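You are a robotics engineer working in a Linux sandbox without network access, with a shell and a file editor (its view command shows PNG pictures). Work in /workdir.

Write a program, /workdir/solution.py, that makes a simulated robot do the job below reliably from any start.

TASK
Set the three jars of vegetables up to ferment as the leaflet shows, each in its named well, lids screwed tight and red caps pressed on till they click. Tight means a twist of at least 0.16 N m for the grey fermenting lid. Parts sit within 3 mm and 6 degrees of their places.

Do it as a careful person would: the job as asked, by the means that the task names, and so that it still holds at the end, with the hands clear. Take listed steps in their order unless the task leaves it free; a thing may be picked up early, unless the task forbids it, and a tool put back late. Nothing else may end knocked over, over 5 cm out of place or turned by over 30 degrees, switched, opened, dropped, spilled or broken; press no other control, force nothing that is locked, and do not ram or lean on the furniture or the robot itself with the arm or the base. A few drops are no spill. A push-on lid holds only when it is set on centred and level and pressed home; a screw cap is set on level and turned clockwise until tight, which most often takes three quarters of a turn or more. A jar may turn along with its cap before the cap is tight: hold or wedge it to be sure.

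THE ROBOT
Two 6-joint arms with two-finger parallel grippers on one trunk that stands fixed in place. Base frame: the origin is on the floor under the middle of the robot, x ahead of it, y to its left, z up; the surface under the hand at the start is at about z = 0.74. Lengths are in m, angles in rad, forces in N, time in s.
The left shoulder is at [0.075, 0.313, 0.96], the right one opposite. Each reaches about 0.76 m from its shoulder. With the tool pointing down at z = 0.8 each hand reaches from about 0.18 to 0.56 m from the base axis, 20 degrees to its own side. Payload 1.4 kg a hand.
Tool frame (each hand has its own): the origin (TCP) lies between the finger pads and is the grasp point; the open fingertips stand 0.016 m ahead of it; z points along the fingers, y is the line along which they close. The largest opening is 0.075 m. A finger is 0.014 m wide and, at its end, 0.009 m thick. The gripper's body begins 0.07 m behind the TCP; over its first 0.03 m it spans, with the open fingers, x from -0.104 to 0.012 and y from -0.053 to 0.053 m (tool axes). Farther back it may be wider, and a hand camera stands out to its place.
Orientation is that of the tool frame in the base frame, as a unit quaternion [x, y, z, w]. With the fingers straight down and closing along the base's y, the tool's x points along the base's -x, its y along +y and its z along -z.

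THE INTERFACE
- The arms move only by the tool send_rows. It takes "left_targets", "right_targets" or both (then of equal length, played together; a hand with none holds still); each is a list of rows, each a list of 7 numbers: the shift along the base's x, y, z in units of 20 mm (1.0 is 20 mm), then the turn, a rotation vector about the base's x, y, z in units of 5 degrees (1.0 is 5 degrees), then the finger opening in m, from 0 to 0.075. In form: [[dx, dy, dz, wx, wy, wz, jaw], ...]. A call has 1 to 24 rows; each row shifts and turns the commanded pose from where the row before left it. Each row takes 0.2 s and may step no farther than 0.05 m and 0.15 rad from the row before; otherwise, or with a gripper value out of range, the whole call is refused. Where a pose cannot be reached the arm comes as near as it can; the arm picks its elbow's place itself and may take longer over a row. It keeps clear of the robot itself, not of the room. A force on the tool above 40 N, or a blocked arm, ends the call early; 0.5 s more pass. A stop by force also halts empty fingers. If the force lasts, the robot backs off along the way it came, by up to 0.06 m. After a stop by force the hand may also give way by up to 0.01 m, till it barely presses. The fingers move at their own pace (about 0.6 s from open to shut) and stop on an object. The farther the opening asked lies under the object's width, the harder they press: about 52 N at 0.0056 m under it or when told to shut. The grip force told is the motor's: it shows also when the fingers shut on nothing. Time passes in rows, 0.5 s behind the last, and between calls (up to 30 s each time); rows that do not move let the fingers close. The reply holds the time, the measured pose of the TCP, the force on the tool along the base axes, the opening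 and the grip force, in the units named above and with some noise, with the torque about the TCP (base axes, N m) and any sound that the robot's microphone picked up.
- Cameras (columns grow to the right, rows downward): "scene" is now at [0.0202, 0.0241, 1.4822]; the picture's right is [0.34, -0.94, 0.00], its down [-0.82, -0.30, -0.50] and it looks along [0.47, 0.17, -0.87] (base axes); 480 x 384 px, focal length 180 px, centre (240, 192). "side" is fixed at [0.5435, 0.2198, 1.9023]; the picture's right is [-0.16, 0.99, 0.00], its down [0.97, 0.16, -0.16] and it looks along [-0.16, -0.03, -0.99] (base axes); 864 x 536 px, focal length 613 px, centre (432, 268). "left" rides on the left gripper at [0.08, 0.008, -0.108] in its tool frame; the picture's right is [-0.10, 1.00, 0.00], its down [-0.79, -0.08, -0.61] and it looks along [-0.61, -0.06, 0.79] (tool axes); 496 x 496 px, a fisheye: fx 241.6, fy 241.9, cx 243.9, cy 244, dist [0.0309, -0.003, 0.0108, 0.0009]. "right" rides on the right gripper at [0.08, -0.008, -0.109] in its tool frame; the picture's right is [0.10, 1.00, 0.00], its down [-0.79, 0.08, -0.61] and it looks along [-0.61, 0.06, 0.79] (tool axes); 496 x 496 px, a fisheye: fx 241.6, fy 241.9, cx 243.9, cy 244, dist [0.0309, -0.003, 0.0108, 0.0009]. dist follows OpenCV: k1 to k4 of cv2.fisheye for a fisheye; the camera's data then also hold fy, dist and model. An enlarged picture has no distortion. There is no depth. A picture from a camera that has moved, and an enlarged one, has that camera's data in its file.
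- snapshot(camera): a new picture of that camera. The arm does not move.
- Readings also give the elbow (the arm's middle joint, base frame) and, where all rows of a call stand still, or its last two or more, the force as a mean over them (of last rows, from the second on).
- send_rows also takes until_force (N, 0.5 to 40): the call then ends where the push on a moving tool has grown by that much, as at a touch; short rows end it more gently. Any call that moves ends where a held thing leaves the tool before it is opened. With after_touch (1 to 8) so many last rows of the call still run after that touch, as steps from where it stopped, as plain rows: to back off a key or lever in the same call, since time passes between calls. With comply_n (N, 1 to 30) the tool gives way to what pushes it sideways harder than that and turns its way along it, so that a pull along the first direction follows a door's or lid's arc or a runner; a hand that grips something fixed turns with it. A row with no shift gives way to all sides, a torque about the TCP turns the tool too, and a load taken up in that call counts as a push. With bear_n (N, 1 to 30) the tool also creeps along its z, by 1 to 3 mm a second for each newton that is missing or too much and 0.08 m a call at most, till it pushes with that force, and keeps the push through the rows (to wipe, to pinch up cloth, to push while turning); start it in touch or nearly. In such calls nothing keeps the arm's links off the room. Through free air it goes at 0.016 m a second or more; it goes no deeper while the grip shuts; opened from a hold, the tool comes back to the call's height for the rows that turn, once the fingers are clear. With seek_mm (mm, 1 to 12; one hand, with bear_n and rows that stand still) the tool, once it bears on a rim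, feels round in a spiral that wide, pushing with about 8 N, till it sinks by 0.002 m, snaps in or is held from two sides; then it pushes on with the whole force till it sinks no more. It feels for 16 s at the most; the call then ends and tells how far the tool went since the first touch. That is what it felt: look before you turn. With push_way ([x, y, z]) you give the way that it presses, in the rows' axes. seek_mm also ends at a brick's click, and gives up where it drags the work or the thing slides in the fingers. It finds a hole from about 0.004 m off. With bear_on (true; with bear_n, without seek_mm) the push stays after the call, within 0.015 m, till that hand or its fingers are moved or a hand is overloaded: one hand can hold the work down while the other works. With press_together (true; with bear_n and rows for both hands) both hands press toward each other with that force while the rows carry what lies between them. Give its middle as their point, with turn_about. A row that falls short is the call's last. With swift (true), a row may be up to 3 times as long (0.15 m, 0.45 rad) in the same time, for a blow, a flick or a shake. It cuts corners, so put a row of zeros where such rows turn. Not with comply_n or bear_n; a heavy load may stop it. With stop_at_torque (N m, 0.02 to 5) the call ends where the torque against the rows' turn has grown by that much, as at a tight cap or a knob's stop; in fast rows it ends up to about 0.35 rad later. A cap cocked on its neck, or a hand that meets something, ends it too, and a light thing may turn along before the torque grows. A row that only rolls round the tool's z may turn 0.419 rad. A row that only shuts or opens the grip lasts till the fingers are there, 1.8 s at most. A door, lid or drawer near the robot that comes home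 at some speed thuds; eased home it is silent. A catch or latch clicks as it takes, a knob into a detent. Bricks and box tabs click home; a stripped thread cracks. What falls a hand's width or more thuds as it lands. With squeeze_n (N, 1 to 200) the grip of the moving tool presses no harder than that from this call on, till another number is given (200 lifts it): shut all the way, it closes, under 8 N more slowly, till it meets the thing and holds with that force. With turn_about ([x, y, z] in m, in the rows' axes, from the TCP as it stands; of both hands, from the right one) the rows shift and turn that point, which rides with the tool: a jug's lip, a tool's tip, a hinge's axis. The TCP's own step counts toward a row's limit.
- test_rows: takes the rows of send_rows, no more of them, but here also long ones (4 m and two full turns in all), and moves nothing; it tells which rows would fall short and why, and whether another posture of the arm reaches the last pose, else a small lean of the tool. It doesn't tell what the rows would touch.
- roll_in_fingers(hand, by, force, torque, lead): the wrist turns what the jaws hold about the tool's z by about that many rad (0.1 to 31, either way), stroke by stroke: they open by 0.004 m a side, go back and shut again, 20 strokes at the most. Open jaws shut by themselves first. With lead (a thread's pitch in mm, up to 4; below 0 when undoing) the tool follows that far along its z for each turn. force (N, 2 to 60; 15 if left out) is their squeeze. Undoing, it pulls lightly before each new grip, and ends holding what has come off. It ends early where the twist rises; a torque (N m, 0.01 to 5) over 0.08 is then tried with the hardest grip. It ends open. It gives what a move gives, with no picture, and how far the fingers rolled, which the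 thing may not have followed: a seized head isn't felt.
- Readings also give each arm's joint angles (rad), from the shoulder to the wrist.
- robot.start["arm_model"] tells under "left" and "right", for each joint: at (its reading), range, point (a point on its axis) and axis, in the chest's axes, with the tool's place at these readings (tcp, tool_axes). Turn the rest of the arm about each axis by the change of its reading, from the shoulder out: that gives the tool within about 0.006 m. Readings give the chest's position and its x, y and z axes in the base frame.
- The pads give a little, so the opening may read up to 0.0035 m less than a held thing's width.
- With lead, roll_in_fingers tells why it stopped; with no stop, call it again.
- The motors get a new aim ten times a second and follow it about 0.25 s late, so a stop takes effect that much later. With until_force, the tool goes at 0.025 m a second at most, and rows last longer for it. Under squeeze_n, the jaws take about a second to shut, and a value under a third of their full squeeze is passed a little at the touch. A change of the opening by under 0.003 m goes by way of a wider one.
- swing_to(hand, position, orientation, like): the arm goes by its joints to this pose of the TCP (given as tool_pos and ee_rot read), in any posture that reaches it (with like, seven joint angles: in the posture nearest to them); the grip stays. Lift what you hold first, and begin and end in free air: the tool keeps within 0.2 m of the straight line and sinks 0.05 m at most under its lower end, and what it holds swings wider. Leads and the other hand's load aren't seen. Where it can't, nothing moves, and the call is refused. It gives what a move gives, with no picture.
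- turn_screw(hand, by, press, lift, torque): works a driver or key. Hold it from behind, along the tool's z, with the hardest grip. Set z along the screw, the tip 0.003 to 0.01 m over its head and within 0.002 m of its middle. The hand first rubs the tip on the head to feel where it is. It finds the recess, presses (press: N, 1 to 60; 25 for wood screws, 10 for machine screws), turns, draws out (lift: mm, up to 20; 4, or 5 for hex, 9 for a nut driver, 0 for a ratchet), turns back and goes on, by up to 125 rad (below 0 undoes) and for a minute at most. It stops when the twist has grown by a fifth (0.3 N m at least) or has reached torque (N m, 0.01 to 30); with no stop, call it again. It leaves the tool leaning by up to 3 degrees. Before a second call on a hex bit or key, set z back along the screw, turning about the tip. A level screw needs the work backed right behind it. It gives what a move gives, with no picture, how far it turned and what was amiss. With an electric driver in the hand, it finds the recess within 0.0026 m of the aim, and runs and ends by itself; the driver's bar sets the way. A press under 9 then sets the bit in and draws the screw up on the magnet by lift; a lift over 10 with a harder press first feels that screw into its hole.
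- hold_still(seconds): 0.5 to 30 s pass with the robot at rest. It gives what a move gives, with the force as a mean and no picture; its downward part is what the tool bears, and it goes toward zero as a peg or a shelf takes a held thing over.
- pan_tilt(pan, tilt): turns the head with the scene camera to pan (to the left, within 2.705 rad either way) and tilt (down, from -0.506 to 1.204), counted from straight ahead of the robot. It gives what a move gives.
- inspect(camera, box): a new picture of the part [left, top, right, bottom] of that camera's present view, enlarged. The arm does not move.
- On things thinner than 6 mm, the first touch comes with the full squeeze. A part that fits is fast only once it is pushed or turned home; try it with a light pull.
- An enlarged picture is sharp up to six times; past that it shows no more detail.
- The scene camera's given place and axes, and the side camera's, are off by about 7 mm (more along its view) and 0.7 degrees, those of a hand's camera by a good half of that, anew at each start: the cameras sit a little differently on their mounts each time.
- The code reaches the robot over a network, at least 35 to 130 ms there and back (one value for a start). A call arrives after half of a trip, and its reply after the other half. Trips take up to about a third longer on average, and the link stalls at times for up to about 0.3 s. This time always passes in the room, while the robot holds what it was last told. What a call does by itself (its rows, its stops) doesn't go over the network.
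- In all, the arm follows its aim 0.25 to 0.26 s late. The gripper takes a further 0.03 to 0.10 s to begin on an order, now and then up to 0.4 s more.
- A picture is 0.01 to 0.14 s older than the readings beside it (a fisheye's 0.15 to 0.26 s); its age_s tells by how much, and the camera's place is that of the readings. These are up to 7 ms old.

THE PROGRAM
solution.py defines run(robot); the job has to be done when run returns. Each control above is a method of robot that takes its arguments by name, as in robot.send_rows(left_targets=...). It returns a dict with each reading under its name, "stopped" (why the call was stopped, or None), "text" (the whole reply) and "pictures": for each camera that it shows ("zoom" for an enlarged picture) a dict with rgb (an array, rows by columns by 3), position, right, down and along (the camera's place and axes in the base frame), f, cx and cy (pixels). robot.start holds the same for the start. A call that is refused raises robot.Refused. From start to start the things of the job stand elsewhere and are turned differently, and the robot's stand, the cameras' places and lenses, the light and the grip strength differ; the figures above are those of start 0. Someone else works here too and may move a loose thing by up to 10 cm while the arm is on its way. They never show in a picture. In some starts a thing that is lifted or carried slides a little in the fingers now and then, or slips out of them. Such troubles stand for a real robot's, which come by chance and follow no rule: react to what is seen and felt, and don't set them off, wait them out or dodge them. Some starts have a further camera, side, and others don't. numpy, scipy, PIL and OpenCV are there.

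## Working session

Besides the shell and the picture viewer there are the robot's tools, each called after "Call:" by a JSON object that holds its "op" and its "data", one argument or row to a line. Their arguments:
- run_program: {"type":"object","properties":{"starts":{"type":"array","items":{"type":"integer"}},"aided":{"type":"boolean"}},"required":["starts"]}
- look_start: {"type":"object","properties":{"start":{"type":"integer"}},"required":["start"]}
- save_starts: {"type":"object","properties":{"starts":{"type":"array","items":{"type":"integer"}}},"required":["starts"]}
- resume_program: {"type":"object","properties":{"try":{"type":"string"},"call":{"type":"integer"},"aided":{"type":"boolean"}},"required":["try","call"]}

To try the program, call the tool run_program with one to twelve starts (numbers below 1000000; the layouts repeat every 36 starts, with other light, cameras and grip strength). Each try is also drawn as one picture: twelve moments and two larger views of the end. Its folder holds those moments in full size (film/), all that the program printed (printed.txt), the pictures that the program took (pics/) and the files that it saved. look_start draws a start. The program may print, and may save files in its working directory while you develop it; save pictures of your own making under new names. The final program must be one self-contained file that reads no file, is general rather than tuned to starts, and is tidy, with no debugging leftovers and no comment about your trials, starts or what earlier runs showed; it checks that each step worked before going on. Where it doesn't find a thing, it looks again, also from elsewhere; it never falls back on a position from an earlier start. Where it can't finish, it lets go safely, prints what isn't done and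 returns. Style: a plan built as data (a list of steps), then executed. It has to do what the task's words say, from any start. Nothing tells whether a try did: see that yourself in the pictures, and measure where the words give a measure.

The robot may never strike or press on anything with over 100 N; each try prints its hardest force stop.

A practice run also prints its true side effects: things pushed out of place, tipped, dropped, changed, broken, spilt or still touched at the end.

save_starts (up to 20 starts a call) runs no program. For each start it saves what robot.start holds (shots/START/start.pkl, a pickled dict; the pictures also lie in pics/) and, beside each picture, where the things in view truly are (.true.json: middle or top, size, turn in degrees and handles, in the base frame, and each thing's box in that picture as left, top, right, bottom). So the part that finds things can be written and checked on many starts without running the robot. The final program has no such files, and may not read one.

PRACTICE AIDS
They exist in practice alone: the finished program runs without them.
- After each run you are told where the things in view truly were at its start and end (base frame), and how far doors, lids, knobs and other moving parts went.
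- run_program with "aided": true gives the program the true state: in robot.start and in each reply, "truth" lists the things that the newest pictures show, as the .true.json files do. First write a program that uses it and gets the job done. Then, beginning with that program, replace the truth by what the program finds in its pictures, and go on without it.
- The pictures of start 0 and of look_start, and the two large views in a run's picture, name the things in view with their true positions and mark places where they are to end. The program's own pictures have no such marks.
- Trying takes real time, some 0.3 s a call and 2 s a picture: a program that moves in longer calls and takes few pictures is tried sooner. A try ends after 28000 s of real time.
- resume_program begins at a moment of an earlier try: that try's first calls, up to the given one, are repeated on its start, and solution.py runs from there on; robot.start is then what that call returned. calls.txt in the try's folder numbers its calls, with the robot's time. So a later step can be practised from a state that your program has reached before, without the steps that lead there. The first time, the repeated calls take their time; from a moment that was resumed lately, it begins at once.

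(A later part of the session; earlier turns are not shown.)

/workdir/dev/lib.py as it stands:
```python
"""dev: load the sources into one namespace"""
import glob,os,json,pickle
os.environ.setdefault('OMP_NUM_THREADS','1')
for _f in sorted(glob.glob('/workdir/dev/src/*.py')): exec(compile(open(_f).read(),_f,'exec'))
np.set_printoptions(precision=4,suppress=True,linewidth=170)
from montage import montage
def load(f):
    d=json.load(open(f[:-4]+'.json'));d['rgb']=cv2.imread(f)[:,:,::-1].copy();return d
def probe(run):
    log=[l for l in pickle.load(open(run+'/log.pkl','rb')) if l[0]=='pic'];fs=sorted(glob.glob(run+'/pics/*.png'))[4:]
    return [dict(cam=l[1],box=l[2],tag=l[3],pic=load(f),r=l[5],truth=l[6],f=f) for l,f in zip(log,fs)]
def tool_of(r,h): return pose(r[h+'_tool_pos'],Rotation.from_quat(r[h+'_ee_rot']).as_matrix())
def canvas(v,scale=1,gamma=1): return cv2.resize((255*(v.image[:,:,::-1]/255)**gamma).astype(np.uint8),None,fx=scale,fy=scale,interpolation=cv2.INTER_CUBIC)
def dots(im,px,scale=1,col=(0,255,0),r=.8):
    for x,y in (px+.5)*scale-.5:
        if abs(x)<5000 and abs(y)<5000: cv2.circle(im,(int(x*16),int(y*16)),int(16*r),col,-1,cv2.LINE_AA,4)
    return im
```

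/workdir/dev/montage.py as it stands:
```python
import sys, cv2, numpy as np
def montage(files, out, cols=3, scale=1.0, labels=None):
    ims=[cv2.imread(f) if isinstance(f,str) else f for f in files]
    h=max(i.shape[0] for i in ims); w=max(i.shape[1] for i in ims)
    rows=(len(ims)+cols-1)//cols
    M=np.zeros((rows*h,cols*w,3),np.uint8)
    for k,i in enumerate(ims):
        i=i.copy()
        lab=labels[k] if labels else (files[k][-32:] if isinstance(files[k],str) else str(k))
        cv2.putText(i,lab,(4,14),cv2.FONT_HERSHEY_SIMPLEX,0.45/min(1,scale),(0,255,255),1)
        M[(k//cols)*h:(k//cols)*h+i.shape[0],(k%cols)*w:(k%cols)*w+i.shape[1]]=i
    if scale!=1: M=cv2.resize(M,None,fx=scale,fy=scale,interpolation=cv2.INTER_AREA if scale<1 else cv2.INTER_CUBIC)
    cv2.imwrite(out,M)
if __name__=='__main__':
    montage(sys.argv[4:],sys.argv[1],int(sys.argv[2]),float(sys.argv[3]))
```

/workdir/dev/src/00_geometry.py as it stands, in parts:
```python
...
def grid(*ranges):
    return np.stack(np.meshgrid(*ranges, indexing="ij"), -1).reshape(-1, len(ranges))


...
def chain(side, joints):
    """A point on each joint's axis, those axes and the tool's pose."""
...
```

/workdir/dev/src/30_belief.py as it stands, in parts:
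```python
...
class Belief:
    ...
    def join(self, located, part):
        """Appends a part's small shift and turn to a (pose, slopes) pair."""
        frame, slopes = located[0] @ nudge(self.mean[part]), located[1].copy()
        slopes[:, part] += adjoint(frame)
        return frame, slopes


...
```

```bash
cd /workdir; cat runs/014_start5/log.txt | cut -c1-260 | grep -v '^  drv' | head -40; cat > dev/k1.py <<'E'
from lib import *
import sys
def read(f):
    out=[];f=open(f,'rb')
    while 1:
        try: out.append(pickle.load(f))
        except EOFError: return out
def tau_of(d):
    p,a,T=chain(d['side'],d['q']);return np.cross(a,T[:3,3]-p)@np.array(d['F'])+a@np.array(d['T'])
if __name__=='__main__':
    D=read(sys.argv[1])
    for d in D:
        print(d['n'],len(d['cmd']),'step',np.round((d['cmd'][-1]-d['a0'])/DEG,2),'lag',np.round((d['cmd'][-1]-d['q'])/DEG,2),'tau',np.round(tau_of(d),2))
E
cd dev; python3 k1.py ../runs/014_start5/data.pkl | tr -s ' '
```

```text
a -0.002 -5 ([0.355, 0.291, 0.856], 150.0, 0) ([0.355, 0.291, 0.803], -43.0, 0) [0.11, 0.15, 0.17] [0.9, -1.0, 3.6]
a -0.002 -10 ([0.355, 0.291, 0.856], 145.0, 1) ([0.355, 0.291, 0.803], -48.0, 1) [0.12, 0.15, 0.15] [2.0, -0.7, 3.3]
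a -0.002 -15 ([0.355, 0.291, 0.856], 140.0, 1) ([0.355, 0.29, 0.803], -53.0, 0) [0.17, 0.18, 0.2] [-0.6, -1.1, 8.5]
a -0.002 -20 ([0.355, 0.291, 0.856], 136.0, 1) ([0.355, 0.291, 0.803], -57.0, 1) [0.22, 0.18, 0.27] [0.3, -0.5, 8.2]
a -0.002 -25 ([0.355, 0.291, 0.856], 131.0, 1) ([0.355, 0.291, 0.803], -62.0, 1) [0.17, 0.15, 0.22] [-0.7, -0.6, 7.8]
a -0.004 -30 ([0.355, 0.291, 0.856], 126.0, 1) ([0.355, 0.291, 0.803], -66.0, 1) [0.32, 0.15, 0.3] [0.7, -1.4, 13.5]
a -0.004 -35 ([0.355, 0.291, 0.856], 121.0, 1) ([0.355, 0.291, 0.803], -72.0, 0) [0.22, 0.03, 0.26] [-1.3, -0.1, 11.9]
a -0.004 -40 ([0.355, 0.292, 0.856], 115.0, 0) ([0.355, 0.292, 0.803], -77.0, 0) [0.13, -0.13, 0.16] [-2.3, -0.8, 11.8]
a -0.004 -45 ([0.356, 0.294, 0.856], 110.0, 0) ([0.356, 0.294, 0.803], -82.0, 0) [0.0, -0.26, 0.08] [-3.2, 0.1, 13.6]
a -0.004 -50 ([0.356, 0.294, 0.856], 106.0, 0) ([0.355, 0.294, 0.803], -85.0, 0) [0.13, -0.21, 0.27] [-1.7, 0.0, 10.3]
a -0.006 -55 ([0.356, 0.293, 0.856], 102.0, 0) ([0.356, 0.293, 0.802], -89.0, 0) [0.04, 0.02, 0.3] [-2.8, 0.3, 18.2]
a -0.006 -60 ([0.356, 0.294, 0.856], 97.0, 0) ([0.356, 0.294, 0.802], -92.0, 0) [0.11, -0.23, 0.27] [-2.9, -0.3, 18.6]
a -0.006 -65 ([0.357, 0.294, 0.856], 91.0, 0) ([0.357, 0.294, 0.802], -98.0, 0) [-0.16, -0.09, 0.16] [-4.1, 1.2, 18.4]
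a -0.006 -70 ([0.357, 0.294, 0.856], 86.0, 0) ([0.358, 0.294, 0.802], -103.0, 0) [-0.01, 0.14, 0.28] [-0.6, -0.2, 18.5]
a -0.006 -75 ([0.358, 0.294, 0.856], 82.0, 0) ([0.358, 0.294, 0.802], -108.0, 0) [-0.06, 0.06, 0.28] [0.1, -0.1, 18.7]
a -0.008 -80 ([0.358, 0.293, 0.856], 77.0, 0) ([0.358, 0.293, 0.802], -111.0, 0) [-0.16, 0.15, 0.33] [-1.9, 0.8, 20.9]
a -0.008 -85 ([0.358, 0.293, 0.856], 72.0, 0) ([0.358, 0.293, 0.802], -114.0, 0) [-0.37, 0.19, 0.32] [-0.9, 1.9, 21.1]
a -0.008 -90 ([0.359, 0.293, 0.856], 67.0, 0) ([0.359, 0.293, 0.802], -119.0, 0) [-0.17, 0.19, 0.29] [-1.1, -0.1, 20.1]
a -0.008 -95 ([0.359, 0.292, 0.856], 62.0, 0) ([0.359, 0.292, 0.802], -123.0, 0) [-0.19, 0.25, 0.28] [0.0, 0.1, 20.4]
a -0.008 -100 ([0.359, 0.293, 0.856], 57.0, 0) ([0.359, 0.293, 0.802], -128.0, 0) [-0.19, -0.22, 0.26] [-1.9, 0.6, 18.4]
  grip 292 (0.075,) -> 74.8 f 0.1 moved[-4.1 1.3 0.0]
[] ([0.357, 0.293, 0.802], -128.0, 0)
267 3 step [0. 0.02 0.29 0.27 0. 0. ] lag [ 0.26 0.08 0.01 0.01 -0.56 1.6 ] tau [-0.21 -1.98 -1.05 0.67 0.05 -0.1 ]
268 5 step [ 0.12 -0.63 0.31 -0.86 -1.28 3.8 ] lag [ 0.2 -0.3 0.11 -0.11 -0.79 1.18] tau [-0.12 -0.93 -1.05 -0.13 -0.01 -0.17]
269 5 step [ 0.05 -0.2 0.27 -0.76 -1.09 4.98] lag [ 0.38 -0.02 -0.19 0.15 -0.96 1.49] tau [-0.04 -0.95 -1.37 -0.4 0.06 -0.16]
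270 5 step [ 0.06 0.23 0.24 -0.65 -1.15 4.96] lag [ 0.35 0.15 -0.05 0. -0.92 1.56] tau [-0.13 -2.09 -1.66 0.17 0.06 -0.15]
271 5 step [ 0.06 -0.14 0.2 -0.54 -1.19 4.94] lag [ 0.06 0.07 0.07 -0.1 -0.72 1.91] tau [ 0.13 -2.09 -1.9 -0.03 0.23 -0.2 ]
272 5 step [-0.08 -0.11 0.15 -0.42 -1.23 4.93] lag [ 0.27 0.11 0.01 0.06 -0.82 1.71] tau [ 0.04 -1.91 -1.48 0.18 0.15 -0.16]
273 3 step [ 0.14 0.22 0.26 -0.49 0. -0. ] lag [ 0.22 0.67 -0.23 0.1 -0.72 1.52] tau [-0.18 -3.45 -3.3 -0.26 0.14 -0.18]
274 5 step [ 0.07 -0.08 0.11 -0.3 -1.26 4.91] lag [ 0.08 0.54 -0.07 0.02 -0.79 1.95] tau [-0.11 -3.61 -3.39 -0.29 0.21 -0.25]
275 5 step [-0.07 -0.05 0.07 -0.17 -1.28 4.91] lag [ 0. 0.39 0.11 -0.13 -0.67 1.69] tau [ 0.22 -3.09 -2.37 0.12 0.31 -0.18]
276 5 step [ 0.07 -0.02 0.02 -0.05 -1.28 4.9 ] lag [ 0.05 0.43 0. -0.04 -0.77 1.06] tau [-0.09 -3.12 -2.16 0.2 0.09 -0.14]
277 5 step [ 0.21 0.01 -0.02 0.97 -1.28 4.9 ] lag [-0. 0.14 0.32 0.63 -0.94 1.23] tau [ 0.09 -3.66 -2.37 0.27 0.11 -0.07]
278 5 step [-0.07 0.04 -0.06 0.2 -1.27 4.91] lag [-0.12 0.23 0.27 0.66 -0.85 1.86] tau [ 0.26 -2.85 -2.07 0.02 0.24 -0.22]
279 4 step [-0. 0.23 0.26 -1.39 0. -0. ] lag [ 0.01 0.4 0.4 -0.53 -0.96 1.64] tau [ 0.12 -4.7 -3.13 0.52 0.18 -0.15]
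280 5 step [ 0.07 0.07 -0.11 0.32 -1.25 4.92] lag [ 0.09 0.5 0.26 -0.26 -1.09 2.3 ] tau [ 0.37 -4.67 -3.34 0.37 0.25 -0.27]
281 5 step [ 0.21 0.1 -0.15 1.34 -1.22 4.93] lag [ 0.09 0.48 0.34 0.49 -1.05 2.52] tau [ 0.17 -5.01 -3.64 0.16 0.21 -0.25]
282 5 step [-0.07 0.13 -0.19 0.56 -1.19 4.95] lag [ 0.07 0.27 0.54 0.54 -0.92 1.91] tau [ 0.49 -4.72 -2.99 0.61 0.17 -0.19]
283 5 step [ 0.2 0.16 -0.23 0.67 -1.14 4.97] lag [-0.02 0.43 0.41 0.79 -0.79 2.11] tau [ 0.22 -4.88 -4.08 -0.02 0.11 -0.29]
284 5 step [-0.08 0.19 -0.27 0.78 -1.08 4.99] lag [-0.09 0.5 0.31 0.89 -0.59 2.19] tau [ 0.25 -5.08 -4.44 -0.26 0.07 -0.27]
285 4 step [-0. 0.23 0.26 -1.38 0. -0. ] lag [-0.03 0.78 0.42 -0.3 -0.54 1.9 ] tau [ 0.63 -5.58 -4.76 -0.07 0.23 -0.11]
286 5 step [ 0.06 0.22 -0.31 1.79 -1.02 5.02] lag [-0.01 0.9 0.21 1.09 -0.53 2.68] tau [ 0.56 -5.41 -4.16 0.27 0.13 -0.37]
287 5 step [ 0.05 0.25 -0.34 0.98 -0.94 5.04] lag [-0. 0.94 0.19 1.11 -0.52 2.68] tau [ 0.88 -5.53 -4.5 0.09 0.11 -0.35]
288 5 step [ 0.05 0.27 -0.53 1.07 -0.86 5.07] lag [-0.01 0.74 0.26 0.96 -0.32 2.74] tau [ 0.26 -5.24 -4.17 0.19 -0.06 -0.37]
289 5 step [ 0.05 0.3 -0.24 1.15 -0.77 5.09] lag [-0.11 0.91 0.2 1.18 0.07 2.54] tau [ 0.31 -5.38 -4.57 -0.01 -0.06 -0.33]
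290 5 step [ 0.04 0.32 -0.59 1.22 -0.68 5.12] lag [-0.1 0.5 0.63 0.48 0. 2.31] tau [ 0.43 -5.11 -3.82 0.08 0.02 -0.29]
291 4 step [-0.02 -1.4 -0.71 1.41 1.26 -2.95] lag [-0.13 -0.37 -0.29 1.76 1.12 -0.75] tau [ 0.09 -0. -0.15 -0.21 -0. 0.06]
292 1 step [0. 0. 0. 0. 0. 0.] lag [-0.15 -0.36 -0.25 0.74 0.74 -0.72] tau [ 0.03 0.37 0.51 0.16 -0.03 -0.02]
293 10 step [-0. -4.24 -7.69 11.81 0. -0. ] lag [ 0.1 -0.48 -0.32 0.85 0.44 -0.43] tau [-0.02 0.03 0.03 -0.02 -0.04 0.02]
294 15 step [ 0.23 -2. 2.69 -8.88 12.95 -60.18] lag [ 0.19 -0.05 -0.43 0.01 0.36 -0.33] tau [ 0.06 -0.31 -1.1 -0.72 0.05 0.02]
295 2 step [ 0.02 -0.02 0.1 0.03 -0.16 0.11] lag [ 0.21 -0.08 -0.37 0.09 0.2 -0.22] tau [-0.08 -0.14 -0.4 -0.23 -0.04 0.02]
296 2 step [ 0.14 -0.11 -0.19 -0.19 0.01 -0.7 ] lag [ 0.13 -0.05 -0.56 0.11 0.19 -0.69] tau [-0.06 0.31 0.14 -0.09 -0.05 0.02]
297 2 step [-0.03 -0.19 -0.11 -0.16 -0.09 0.12] lag [ 0.09 -0.2 -0.44 -0.07 0.2 -0.56] tau [-0.18 0.02 -0.3 -0.24 -0.05 -0. ]
298 2 step [-0.02 0.2 -0.1 0.11 0.27 0.03] lag [ 0.1 0.03 -0.42 0.11 0.44 -0.4 ] tau [-0.22 0.46 0.99 0.56 -0.1 0.02]
299 2 step [-0.3 -0.37 -0.18 0.18 -0.81 -0.17] lag [ 0.07 -0.27 -0.43 0.38 -0.23 -0.29] tau [-0.11 0.1 0.18 0.13 -0.03 0.02]
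300 1 step [0. 0. 0. 0. 0. 0.] lag [ 0.01 -0.27 -0.43 0.38 -0.12 -0.21] tau [-0.03 0.09 -0.26 -0.3 -0.02 -0.03]
301 6 step [0. 0. 0. 0. 0. 0.] lag [ 0.01 -0.28 -0.39 0.36 -0.12 -0.21] tau [-0.1 0.04 -0.09 -0.13 -0.02 0.07]
302 20 step [0. 0. 0. 0. 0. 0.] lag [ 0.03 -0.29 -0.31 0.29 -0.13 -0.2 ] tau [-0.05 -0.04 -0.12 -0.08 -0.01 0.02]
303 2 step [ 0.03 0.01 0.02 -0.07 -0.01 0.08] lag [-0.02 -0.3 -0.27 0.21 -0.25 -0.1 ] tau [-0.08 0.18 0.22 0.06 -0. 0.02]
304 2 step [ 0.07 -0.06 0.08 0.13 0.08 0.03] lag [-0. 0.04 -0.53 0.39 -0.18 -0.01] tau [ 0.19 -0.25 -0.98 -0.68 0.14 0.03]
305 2 step [ 0.58 0.78 0.72 1.05 0.29 -0.97] lag [ 0.28 0.43 -0.68 1.21 0.04 -0.33] tau [-0.33 -0.28 -0.22 0.01 -0.16 -0. ]
306 2 step [-0. 0.26 -0.52 0.32 0.34 0.56] lag [ 0.11 0.28 -0.83 1.34 0.44 0.07] tau [ 0.1 0.28 0.66 0.34 0.04 -0.01]
307 2 step [-0.03 -0.02 -0.06 0.17 -0.05 0.03] lag [ 0.23 0.36 -0.92 1.44 0.37 0.13] tau [ 0.14 -0.19 -0.02 0.11 0.03 -0.02]
308 1 step [0. 0. 0. 0. 0. 0.] lag [ 0.23 0.36 -0.92 1.44 0.37 0.13] tau [-0.27 -0.02 0.06 0.04 -0.17 -0.03]
309 6 step [0. 0. 0. 0. 0. 0.] lag [ 0.23 0.36 -0.92 1.44 0.37 0.13] tau [-0.05 -0.19 -0.13 -0.02 -0.06 -0.03]
310 20 step [0. 0. 0. 0. 0. 0.] lag [ 0.29 0.36 -0.9 1.41 0.24 0.18] tau [-0.05 0.2 0.25 0.01 -0.01 0.02]
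311 2 step [-0.1 0.63 0.53 0.51 -1.76 0.04] lag [ 0.23 0.18 -0.29 0.97 -0.61 0.16] tau [-0.04 -0.16 -0.32 -0.15 0. 0.01]
312 2 step [ 0.4 -0.25 0.73 -1.06 -0.53 0.75] lag [ 0.34 -0.09 -0.04 -0.02 -0.61 0.8 ] tau [-0.17 -0.29 -0.17 0.07 -0.08 -0.05]
313 2 step [ 0.02 0.8 0.08 -0.51 -0.3 -0.87] lag [ 0.26 0.16 -0.3 0.05 -0.32 0.01] tau [ 0.01 -0.1 0.21 0.31 0.02 0.02]
314 2 step [ 0.25 0.23 0.52 -0.6 1.35 -0.23] lag [ 0.32 0.13 -0.39 0.16 0.37 -0.25] tau [-0.16 0. -0.21 -0.12 -0.13 -0.01]
315 2 step [ 0.24 -0.06 -0.11 0.07 0.31 0.05] lag [ 0.28 -0.03 -0.39 0.2 0.25 -0.18] tau [ 0.04 0.11 0.51 0.39 -0. 0.02]
316 1 step [0. 0. 0. 0. 0. 0.] lag [ 0.28 -0.03 -0.39 0.2 0.25 -0.18] tau [-0.14 0.03 0.25 0.2 -0.06 0.02]
317 6 step [0. 0. 0. 0. 0. 0.] lag [ 0.25 -0.04 -0.35 0.18 0.24 -0.09] tau [-0.04 0.2 0.37 0.17 -0.02 0.04]
318 20 step [0. 0. 0. 0. 0. 0.] lag [ 0.23 -0.09 -0.31 0.17 0.25 -0.11] tau [-0.25 0.15 0.33 0.2 -0.19 -0.02]
319 2 step [-0.54 -0.56 0.2 0.79 -0.13 -0.86] lag [ 0.13 -0.3 -0.29 1.02 0.13 -0.54] tau [ 0.03 -0.34 -0.8 -0.46 0.04 0. ]
320 2 step [ 0.35 -0.51 -0.29 0.5 -1.8 0.31] lag [ 0.18 -0.36 -0.44 1. -0.48 -0.3 ] tau [-0.09 0.33 0.34 -0.01 0. -0. ]
321 2 step [ 0.04 -0.03 0.08 0.56 -0.61 1.14] lag [-0.11 -0.24 -0.33 0.98 -0.06 0.39] tau [-0.26 0.35 0.12 -0.23 -0.13 -0.08]
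322 2 step [0.04 0.04 0.06 0.08 0.08 0.01] lag [-0.04 -0.31 -0.11 0.65 0.03 0.43] tau [-0.13 0.4 0.45 0.02 -0.1 -0.03]
323 2 step [-0.01 -0.04 -0.07 0.03 -0.06 -0.1 ] lag [-0.05 -0.36 -0.14 0.65 -0.03 0.32] tau [ 0.09 0.19 0.33 0.12 0.05 -0.03]
324 1 step [0. 0. 0. 0. 0. 0.] lag [-0.04 -0.36 -0.14 0.65 -0.02 0.22] tau [-0.04 0.01 0.13 0.07 -0.01 -0.05]
325 6 step [0. 0. 0. 0. 0. 0.] lag [-0.03 -0.29 -0.19 0.75 -0.02 0.22] tau [-0. -0.01 0.1 0.07 0.01 -0.03]
326 20 step [0. 0. 0. 0. 0. 0.] lag [-0.03 -0.31 -0.09 0.68 -0.02 0.22] tau [-0.25 0.18 0.11 -0.07 -0.13 -0.04]
327 2 step [-0.16 0.04 0.05 0.4 -0. 0.31] lag [-0.02 -0.09 -0.35 1.09 -0.04 0.59] tau [ 0.42 -0.06 -0.51 -0.45 0.24 0.04]
328 2 step [ 0.17 -0.35 0.18 0.1 0.13 0.11] lag [-0.08 -0.2 -0.25 0.92 0.12 0.58] tau [-0.01 -0.24 -0.79 -0.53 -0.03 -0.05]
329 2 step [ 0.02 0.02 -0.02 -0.19 -0.01 -0.08] lag [-0.03 -0.17 -0.31 0.76 0.12 0.42] tau [-0.33 0.07 -0.06 -0.12 -0.17 -0.05]
330 2 step [-0.01 0. -0.04 -0.05 -0. -0.15] lag [ 0.06 -0.09 -0.45 0.73 -0.02 0.37] tau [ 0.07 0.13 -0.15 -0.26 0.05 -0. ]
331 2 step [ 0.02 -0.01 -0.06 -0.24 0.05 -0.03] lag [-0.03 -0.21 -0.19 0.39 0.16 0.24] tau [-0.29 0.06 0.67 0.54 -0.17 -0.07]
332 1 step [0. 0. 0. 0. 0. 0.] lag [-0.03 -0.23 -0.16 0.39 0.16 0.24] tau [0.26 0.21 0.52 0.24 0.15 0.02]
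333 6 step [0. 0. 0. 0. 0. 0.] lag [-0.03 -0.14 -0.23 0.48 0.16 0.25] tau [-0.23 0.28 0.93 0.57 -0.13 -0.03]
334 20 step [0. 0. 0. 0. 0. 0.] lag [-0.03 -0.19 -0.13 0.43 0.16 0.25] tau [-0.17 0.19 0.13 -0.05 -0.12 -0.03]
335 2 step [-0.01 0.09 -0. 0.01 -0.15 0.16] lag [ 0.12 -0.05 -0.16 0.42 -0.02 0.57] tau [0.09 0.13 0.37 0.2 0.1 0.02]
336 2 step [0.14 0.16 0.01 0.27 0.11 0.18] lag [ 0.12 0.17 -0.53 0.77 0.01 0.61] tau [ 0.07 -0.29 -0.92 -0.59 -0.03 -0.04]
337 2 step [-0.59 0.41 -0.77 -0.19 -0.16 -0.83] lag [ 0.33 0.05 -0.2 0.47 -0.15 -0.12] tau [-0.01 0.5 1.14 0.59 0.01 0.02]
338 2 step [ 0.25 -0.08 -0.17 0.42 -0.38 1.11] lag [ 0.14 0.07 -0.49 0.92 -0.12 0.72] tau [-0.02 0.21 -0.15 -0.34 0.01 -0.06]
339 2 step [-0.07 -0.29 -0.2 0.33 -0.02 -0.08] lag [ 0.05 -0.19 -0.46 0.87 -0.12 0.61] tau [ 0.01 0.25 0.5 0.26 -0.01 -0.02]
340 1 step [0. 0. 0. 0. 0. 0.] lag [ 0.03 -0.28 -0.31 0.7 -0.11 0.59] tau [-0.19 0.15 0.21 0.02 -0.12 -0.09]
341 6 step [0. 0. 0. 0. 0. 0.] lag [ 0.03 -0.19 -0.39 0.8 -0.12 0.59] tau [ 0.18 0.27 0.25 -0.01 0.11 -0.01]
342 20 step [0. 0. 0. 0. 0. 0.] lag [ 0.07 -0.23 -0.25 0.7 -0.12 0.63] tau [-0.11 0.01 -0.05 -0.08 -0.07 -0.08]
343 2 step [ 0.25 -0.19 -0.09 -0.14 0.18 -0.2 ] lag [ 0.32 0.04 -0.51 0.62 -0.08 0.42] tau [ 0.01 -0.07 -0.82 -0.66 -0.02 -0.03]
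344 2 step [-0.24 0.11 0.12 -0.14 0.05 -0.39] lag [ 0.28 0.01 -0.42 0.52 -0.05 0.12] tau [-0.08 -0.14 -0.08 0.05 -0.06 0.01]
345 2 step [-0.02 0.07 0.01 0.23 -0.08 0.06] lag [ 0.12 -0.06 -0.12 0.61 -0. 0.16] tau [ 0.01 -0.09 0.02 0.04 0.01 0.02]
346 2 step [ 0.23 -0. -0.22 -0.69 2.45 -0.06] lag [ 0.29 -0.04 -0.3 0.09 0.47 0.19] tau [-0.3 0.36 0.73 0.36 -0.16 0. ]
347 2 step [-0.81 -0.26 0.27 -0.4 1.09 0.8 ] lag [ 0.07 -0.32 0.08 -0.44 0.73 0.68] tau [-0.16 0. -0.03 0.03 -0.14 -0.07]
348 1 step [0. 0. 0. 0. 0. 0.] lag [ 0.13 -0.24 -0.01 -0.33 0.61 0.61] tau [-0.17 -0.05 -0.1 -0.06 -0.16 -0.07]
349 6 step [0. 0. 0. 0. 0. 0.] lag [ 0.15 -0.24 -0.01 -0.33 0.6 0.63] tau [ 0.15 0.25 0.18 -0.02 0.02 -0.03]
350 20 step [0. 0. 0. 0. 0. 0.] lag [ 0.15 -0.26 0.03 -0.35 0.6 0.63] tau [ 0.13 0.06 0.06 0.06 0.04 -0.04]
351 2 step [-0.07 -0.15 -0.1 -0.44 0.36 0.48] lag [ 0.1 -0.01 -0.22 -0.36 0.63 0.62] tau [ 0.22 0.03 -0.04 -0.05 0.08 0.03]
352 2 step [-0.19 -0.18 -0.27 -0.29 -0.93 -0.34] lag [ 0.26 -0.23 -0.18 -0.35 -0.27 0.39] tau [ 0.04 0.09 0.24 0.18 -0.02 -0.04]
353 2 step [-0.05 0.13 -0.07 0.53 0.06 -0.11] lag [ 0.28 0.01 -0.51 0.33 -0.21 0.23] tau [-0.22 -0.52 -0.98 -0.44 -0.09 -0.03]
354 2 step [ 1.02 -0.13 -0.49 0.16 -0.03 0.85] lag [ 0.24 -0.22 -0.4 0.38 -0.17 0.37] tau [-0.15 0.2 0.8 0.53 -0.09 -0.04]
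355 2 step [ 0.32 0.34 -0.27 0.13 -0.66 1.88] lag [ 0.23 0.14 -0.66 0.52 -0.39 0.81] tau [0.13 0.45 0.99 0.56 0.08 0.02]
356 1 step [0. 0. 0. 0. 0. 0.] lag [ 0.22 0.12 -0.64 0.52 -0.37 0.69] tau [ 0.03 0.16 0.79 0.58 0.02 -0.04]
357 6 step [0. 0. 0. 0. 0. 0.] lag [ 0.22 0.11 -0.6 0.49 -0.37 0.69] tau [-0.05 0.58 1.38 0.78 -0.04 -0.04]
358 20 step [0. 0. 0. 0. 0. 0.] lag [ 0.21 0.08 -0.52 0.45 -0.37 0.69] tau [-0.16 -0.01 0.47 0.42 -0.08 -0.06]
359 2 step [-0.04 -0.02 -0.05 -0.03 -0. 0.08] lag [ 0.29 -0.04 -0.28 0.45 -0.39 0.75] tau [ 0.05 0.37 0.91 0.53 -0. -0.02]
360 2 step [-0.07 -0.57 -0.33 2.2 0.83 -0.63] lag [ 0.17 0.12 -0.62 1.13 0.47 0.1 ] tau [-0.32 0.09 0.41 0.28 -0.22 -0.04]
361 2 step [-0.07 -0.05 -0. 0. -0.07 -0.13] lag [ 0.17 0.09 -0.51 0.77 0.27 0.03] tau [ 0.23 0.28 0.27 -0.05 0.09 -0.01]
362 2 step [ 0.18 -0.15 -0.09 -0.42 -2.35 0.09] lag [ 0.23 0.11 -0.57 0.4 -0.57 0.17] tau [-0.07 0.26 0.26 0.01 0. 0.01]
363 2 step [-0.05 -0.05 -0.03 0.07 -0.12 -0.14] lag [ 0.22 0.04 -0.58 0.48 -0.57 -0.04] tau [-0.19 0.21 0.05 -0.14 -0.1 -0.04]
364 1 step [0. 0. 0. 0. 0. 0.] lag [ 0.22 0.13 -0.65 0.58 -0.58 -0.04] tau [ 0.25 0.36 0.19 -0.12 0.16 0.02]
365 6 step [0. 0. 0. 0. 0. 0.] lag [ 0.22 0.11 -0.61 0.55 -0.58 -0.04] tau [-0.03 0.03 -0.16 -0.19 -0.01 -0.03]
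366 20 step [0. 0. 0. 0. 0. 0.] lag [ 0.22 0.08 -0.53 0.51 -0.58 -0.04] tau [-0.11 0.19 0.1 -0.1 -0.04 -0.04]
367 2 step [ 0.3 -0.38 0.22 -0.23 0.24 -1.01] lag [ 0.41 -0.26 -0.28 0.32 -0.32 -0.12] tau [0.2 0.35 0.55 0.18 0.14 0.07]
368 2 step [ 0.33 0.48 0.25 0.45 -3.02 0.21] lag [ 0.16 0.17 -0.3 0.7 -0.37 0.07] tau [ 0.06 -0.14 -0.3 -0.19 0.06 0.05]
369 2 step [-0.06 -0.25 0.02 0.33 -0.21 -0.37] lag [ 0.24 -0.08 -0.32 0.85 -0.48 -0.27] tau [-0.1 0.23 0.67 0.37 -0.01 0. ]
370 2 step [ 0.06 -0.06 0.05 0.02 -0.08 -0.03] lag [ 0.23 -0.04 -0.35 0.85 -0.43 -0.35] tau [-0.21 -0.17 -0.54 -0.35 -0.08 0.01]
371 2 step [ 0.03 0.02 -0.03 -0.11 0.03 0.1 ] lag [ 0.26 -0. -0.4 0.74 -0.4 -0.25] tau [-0.09 -0.07 -0.39 -0.31 -0.01 -0.02]
372 1 step [0. 0. 0. 0. 0. 0.] lag [ 0.26 -0. -0.4 0.74 -0.4 -0.25] tau [-0.3 -0.16 -0.34 -0.22 -0.18 -0.03]
373 6 step [0. 0. 0. 0. 0. 0.] lag [ 0.26 0.06 -0.46 0.75 -0.4 -0.25] tau [ 0.01 -0.28 -0.67 -0.43 0.05 0.04]
374 20 step [0. 0. 0. 0. 0. 0.] lag [ 0.25 -0.03 -0.4 0.65 -0.41 -0.15] tau [ 0.01 -0.11 -0.24 -0.13 0.02 0.02]
```

```bash
cd /workdir/dev; cat > k2.py <<'E'
from k1 import *
D=[d for d in read('../runs/014_start5/data.pkl') if d['n']>=294]
import matplotlib; matplotlib.use('Agg'); import matplotlib.pyplot as plt
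fig,ax=plt.subplots(6,1,figsize=(14,10))
P=[];
for d in D:
    pc,_,Tc=chain('left',d['cmd'][-1]);pq,_,Tq=chain('left',d['q'])
    P.append(np.r_[(pq[3]-pc[3])*1e3,(Tq-Tc)[:3,3]*1e3,(d['q']-d['cmd'][-1])/DEG,(d['cmd'][-1]-d['a0'])/DEG])
P=np.array(P);n=[d['n'] for d in D];mv=abs(P[:,12:]).sum(1)>1e-6
for i in range(3):
    ax[i].plot(n,P[:,i],'.-');ax[i].plot(n,P[:,3+i],'.-');ax[i].plot(np.array(n)[~mv],P[~mv,i],'ko');ax[i].grid()
    ax[3+i].plot(n,P[:,9+i],'.-');ax[3+i].bar(n,P[:,15+i].clip(-1,1),color='r');ax[3+i].grid()
plt.tight_layout();plt.savefig('m.png',dpi=80)
Q=P[mv,:3]-P[mv,:3].mean(0);print(Q.std(0),[(Q[k:]*Q[:-k]).mean(0)/Q.var(0) for k in(1,2,3)])
E
python3 k2.py
```

```text
Traceback (most recent call last):
  File "/workdir/dev/k2.py", line 3, in <module>
    import matplotlib; matplotlib.use('Agg'); import matplotlib.pyplot as plt
    ^^^^^^^^^^^^^^^^^
ModuleNotFoundError: No module named 'matplotlib'
```

View /workdir/dev/m.png

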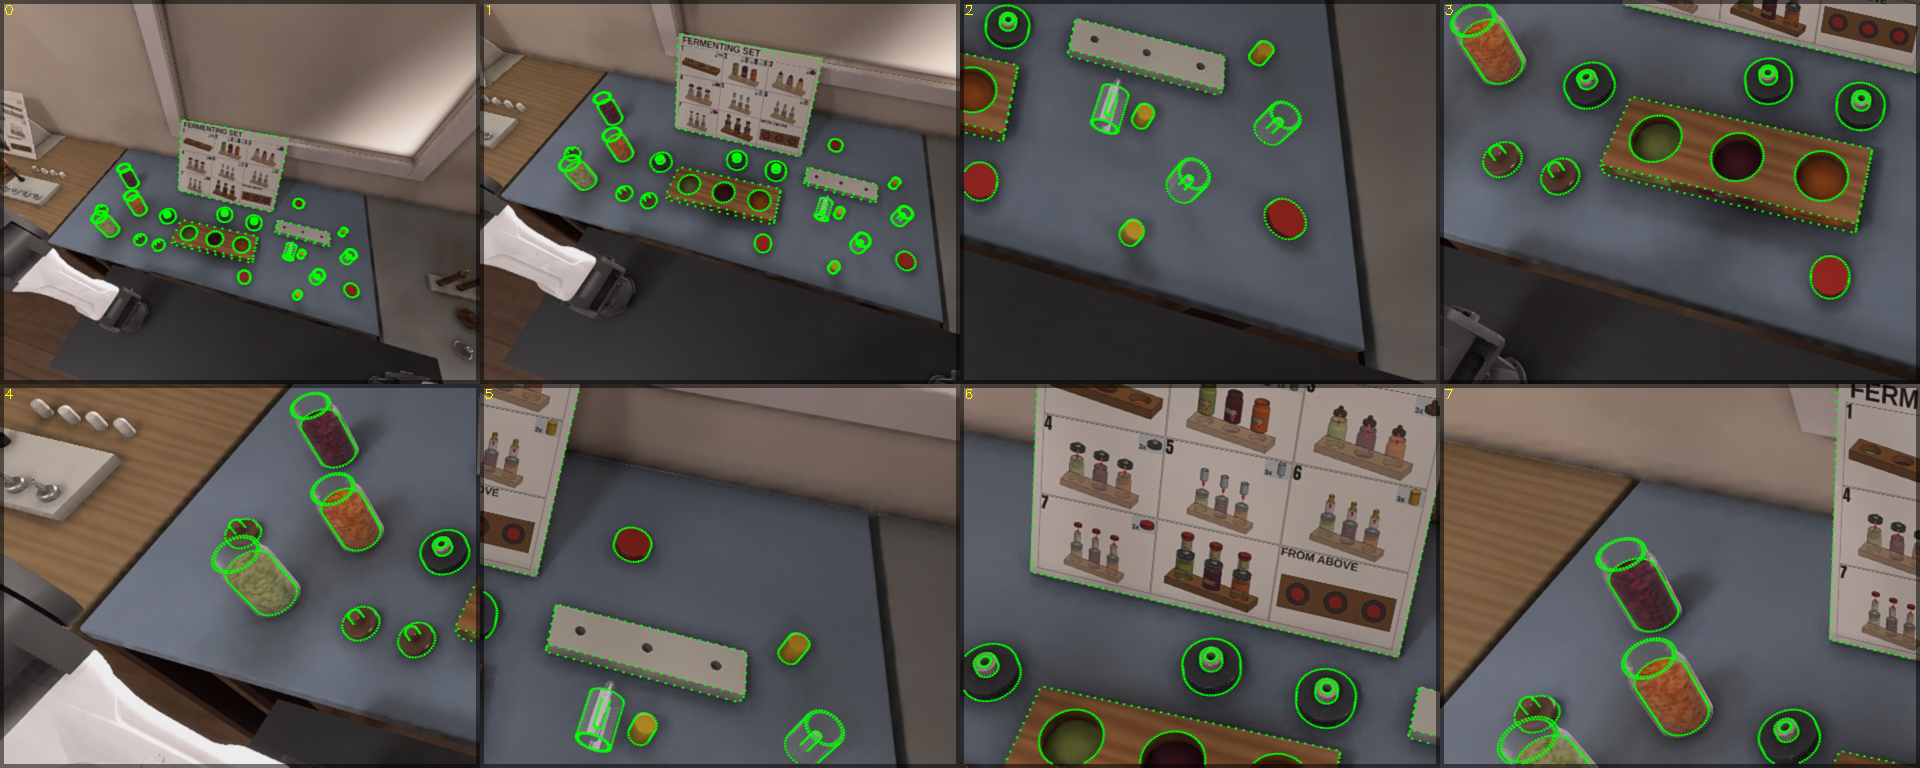

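```bash
cd /workdir/dev; cat > k2.py <<'E'
from k1 import *
D=[d for d in read('../runs/014_start5/data.pkl') if d['n']>=294]
P=[];
for d in D:
    pc,_,Tc=chain('left',d['cmd'][-1]);pq,_,Tq=chain('left',d['q'])
    P.append(np.r_[(pq[3]-pc[3])*1e3,(Tq-Tc)[:3,3]*1e3,(d['q']-d['cmd'][-1])/DEG,(d['cmd'][-1]-d['a0'])/DEG])
P=np.array(P);n=[d['n'] for d in D];mv=abs(P[:,12:]).sum(1)>1e-6
for i in range(3): print('w','xyz'[i],' '.join('%.1f'%v for v in P[mv,i]))
Q=P[mv,:6]-P[mv,:6].mean(0);print(Q.std(0),*[(Q[k:]*Q[:-k]).mean(0)/Q.var(0) for k in(1,2,3)],sep='\n')
for j in range(6):
    s=P[mv,12+j];e=P[mv,6+j];prev=P[np.nonzero(mv)[0]-1,6+j]
    A=np.c_[np.ones(len(s)),np.clip(s,-.5,.5),prev][1:];c=np.linalg.lstsq(A,e[1:],rcond=None)[0];print(j,c,(A@c-e[1:]).std(),e.std())
E
python3 k2.py
```

```text
w x -0.4 -0.2 -0.5 0.2 -0.6 0.5 0.8 -0.7 -2.3 -2.0 -2.3 -1.0 0.2 -1.0 -1.0 -0.5 0.6 0.6 0.4 0.9 1.0 -0.2 0.3 0.2 -0.3 0.4 -0.0 -1.3 -0.4 -0.9 0.0 -0.8 -0.6 0.1 -0.2 1.2 -0.2 0.5 -0.7 0.3 -1.3 -0.2 -1.1 -0.9 -1.0 -0.8 0.6 -0.9 -0.1 -0.2 -0.4
w y -0.9 -1.0 -0.6 -0.4 -0.5 -0.3 0.1 0.0 -1.3 -0.5 -1.0 -1.1 -1.7 -1.3 -1.6 -1.4 -0.6 -0.9 0.5 0.2 0.2 0.1 0.4 0.1 -0.3 0.1 -0.6 -0.6 -1.6 -0.7 -0.2 -1.5 -1.3 -0.6 -1.4 -0.3 -0.5 -1.3 -1.3 -1.1 -1.1 -1.4 -0.8 -0.8 -1.1 -1.0 -1.9 -0.8 -1.1 -1.1 -1.3
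w z -2.0 -1.9 -2.6 -2.8 -1.7 -3.0 -2.5 -2.1 -1.0 -2.3 -2.3 -0.4 -0.6 -0.5 -1.0 -1.8 -2.6 -3.5 -2.5 -1.8 -2.2 -1.9 -2.0 -2.1 -2.3 -1.7 -0.9 -1.5 -0.6 -1.7 -2.8 -2.0 -1.7 -0.8 -1.5 -1.1 -1.0 -1.8 -2.1 -2.7 -2.2 -1.4 -2.1 -1.8 -1.9 -2.3 -2.4 -0.5 -1.7 -1.7 -1.7
[0.7708 0.5883 0.6838 1.5923 0.9862 0.7098]
[0.3879 0.5258 0.4152 0.697  0.4816 0.4189]
[0.3321 0.4736 0.0903 0.4422 0.0592 0.1308]
[ 0.0502  0.4056 -0.0397  0.2279 -0.103   0.0213]
0 [-0.0711 -0.1184  0.5273] 0.10232288837704001 0.12338424060408314
1 [ 0.018  -0.429   0.3795] 0.12690428752017635 0.18159159857999266
2 [ 0.2269 -0.253   0.4058] 0.16368615657791974 0.1867648703869661
3 [-0.2068 -0.8397  0.5645] 0.17842710410382737 0.4294213921903163
4 [-0.0029 -0.8114  0.4771] 0.16760770242520356 0.33207521082886154
5 [-0.0298 -0.8832  0.8084] 0.13342406793528522 0.3871874056162642
```

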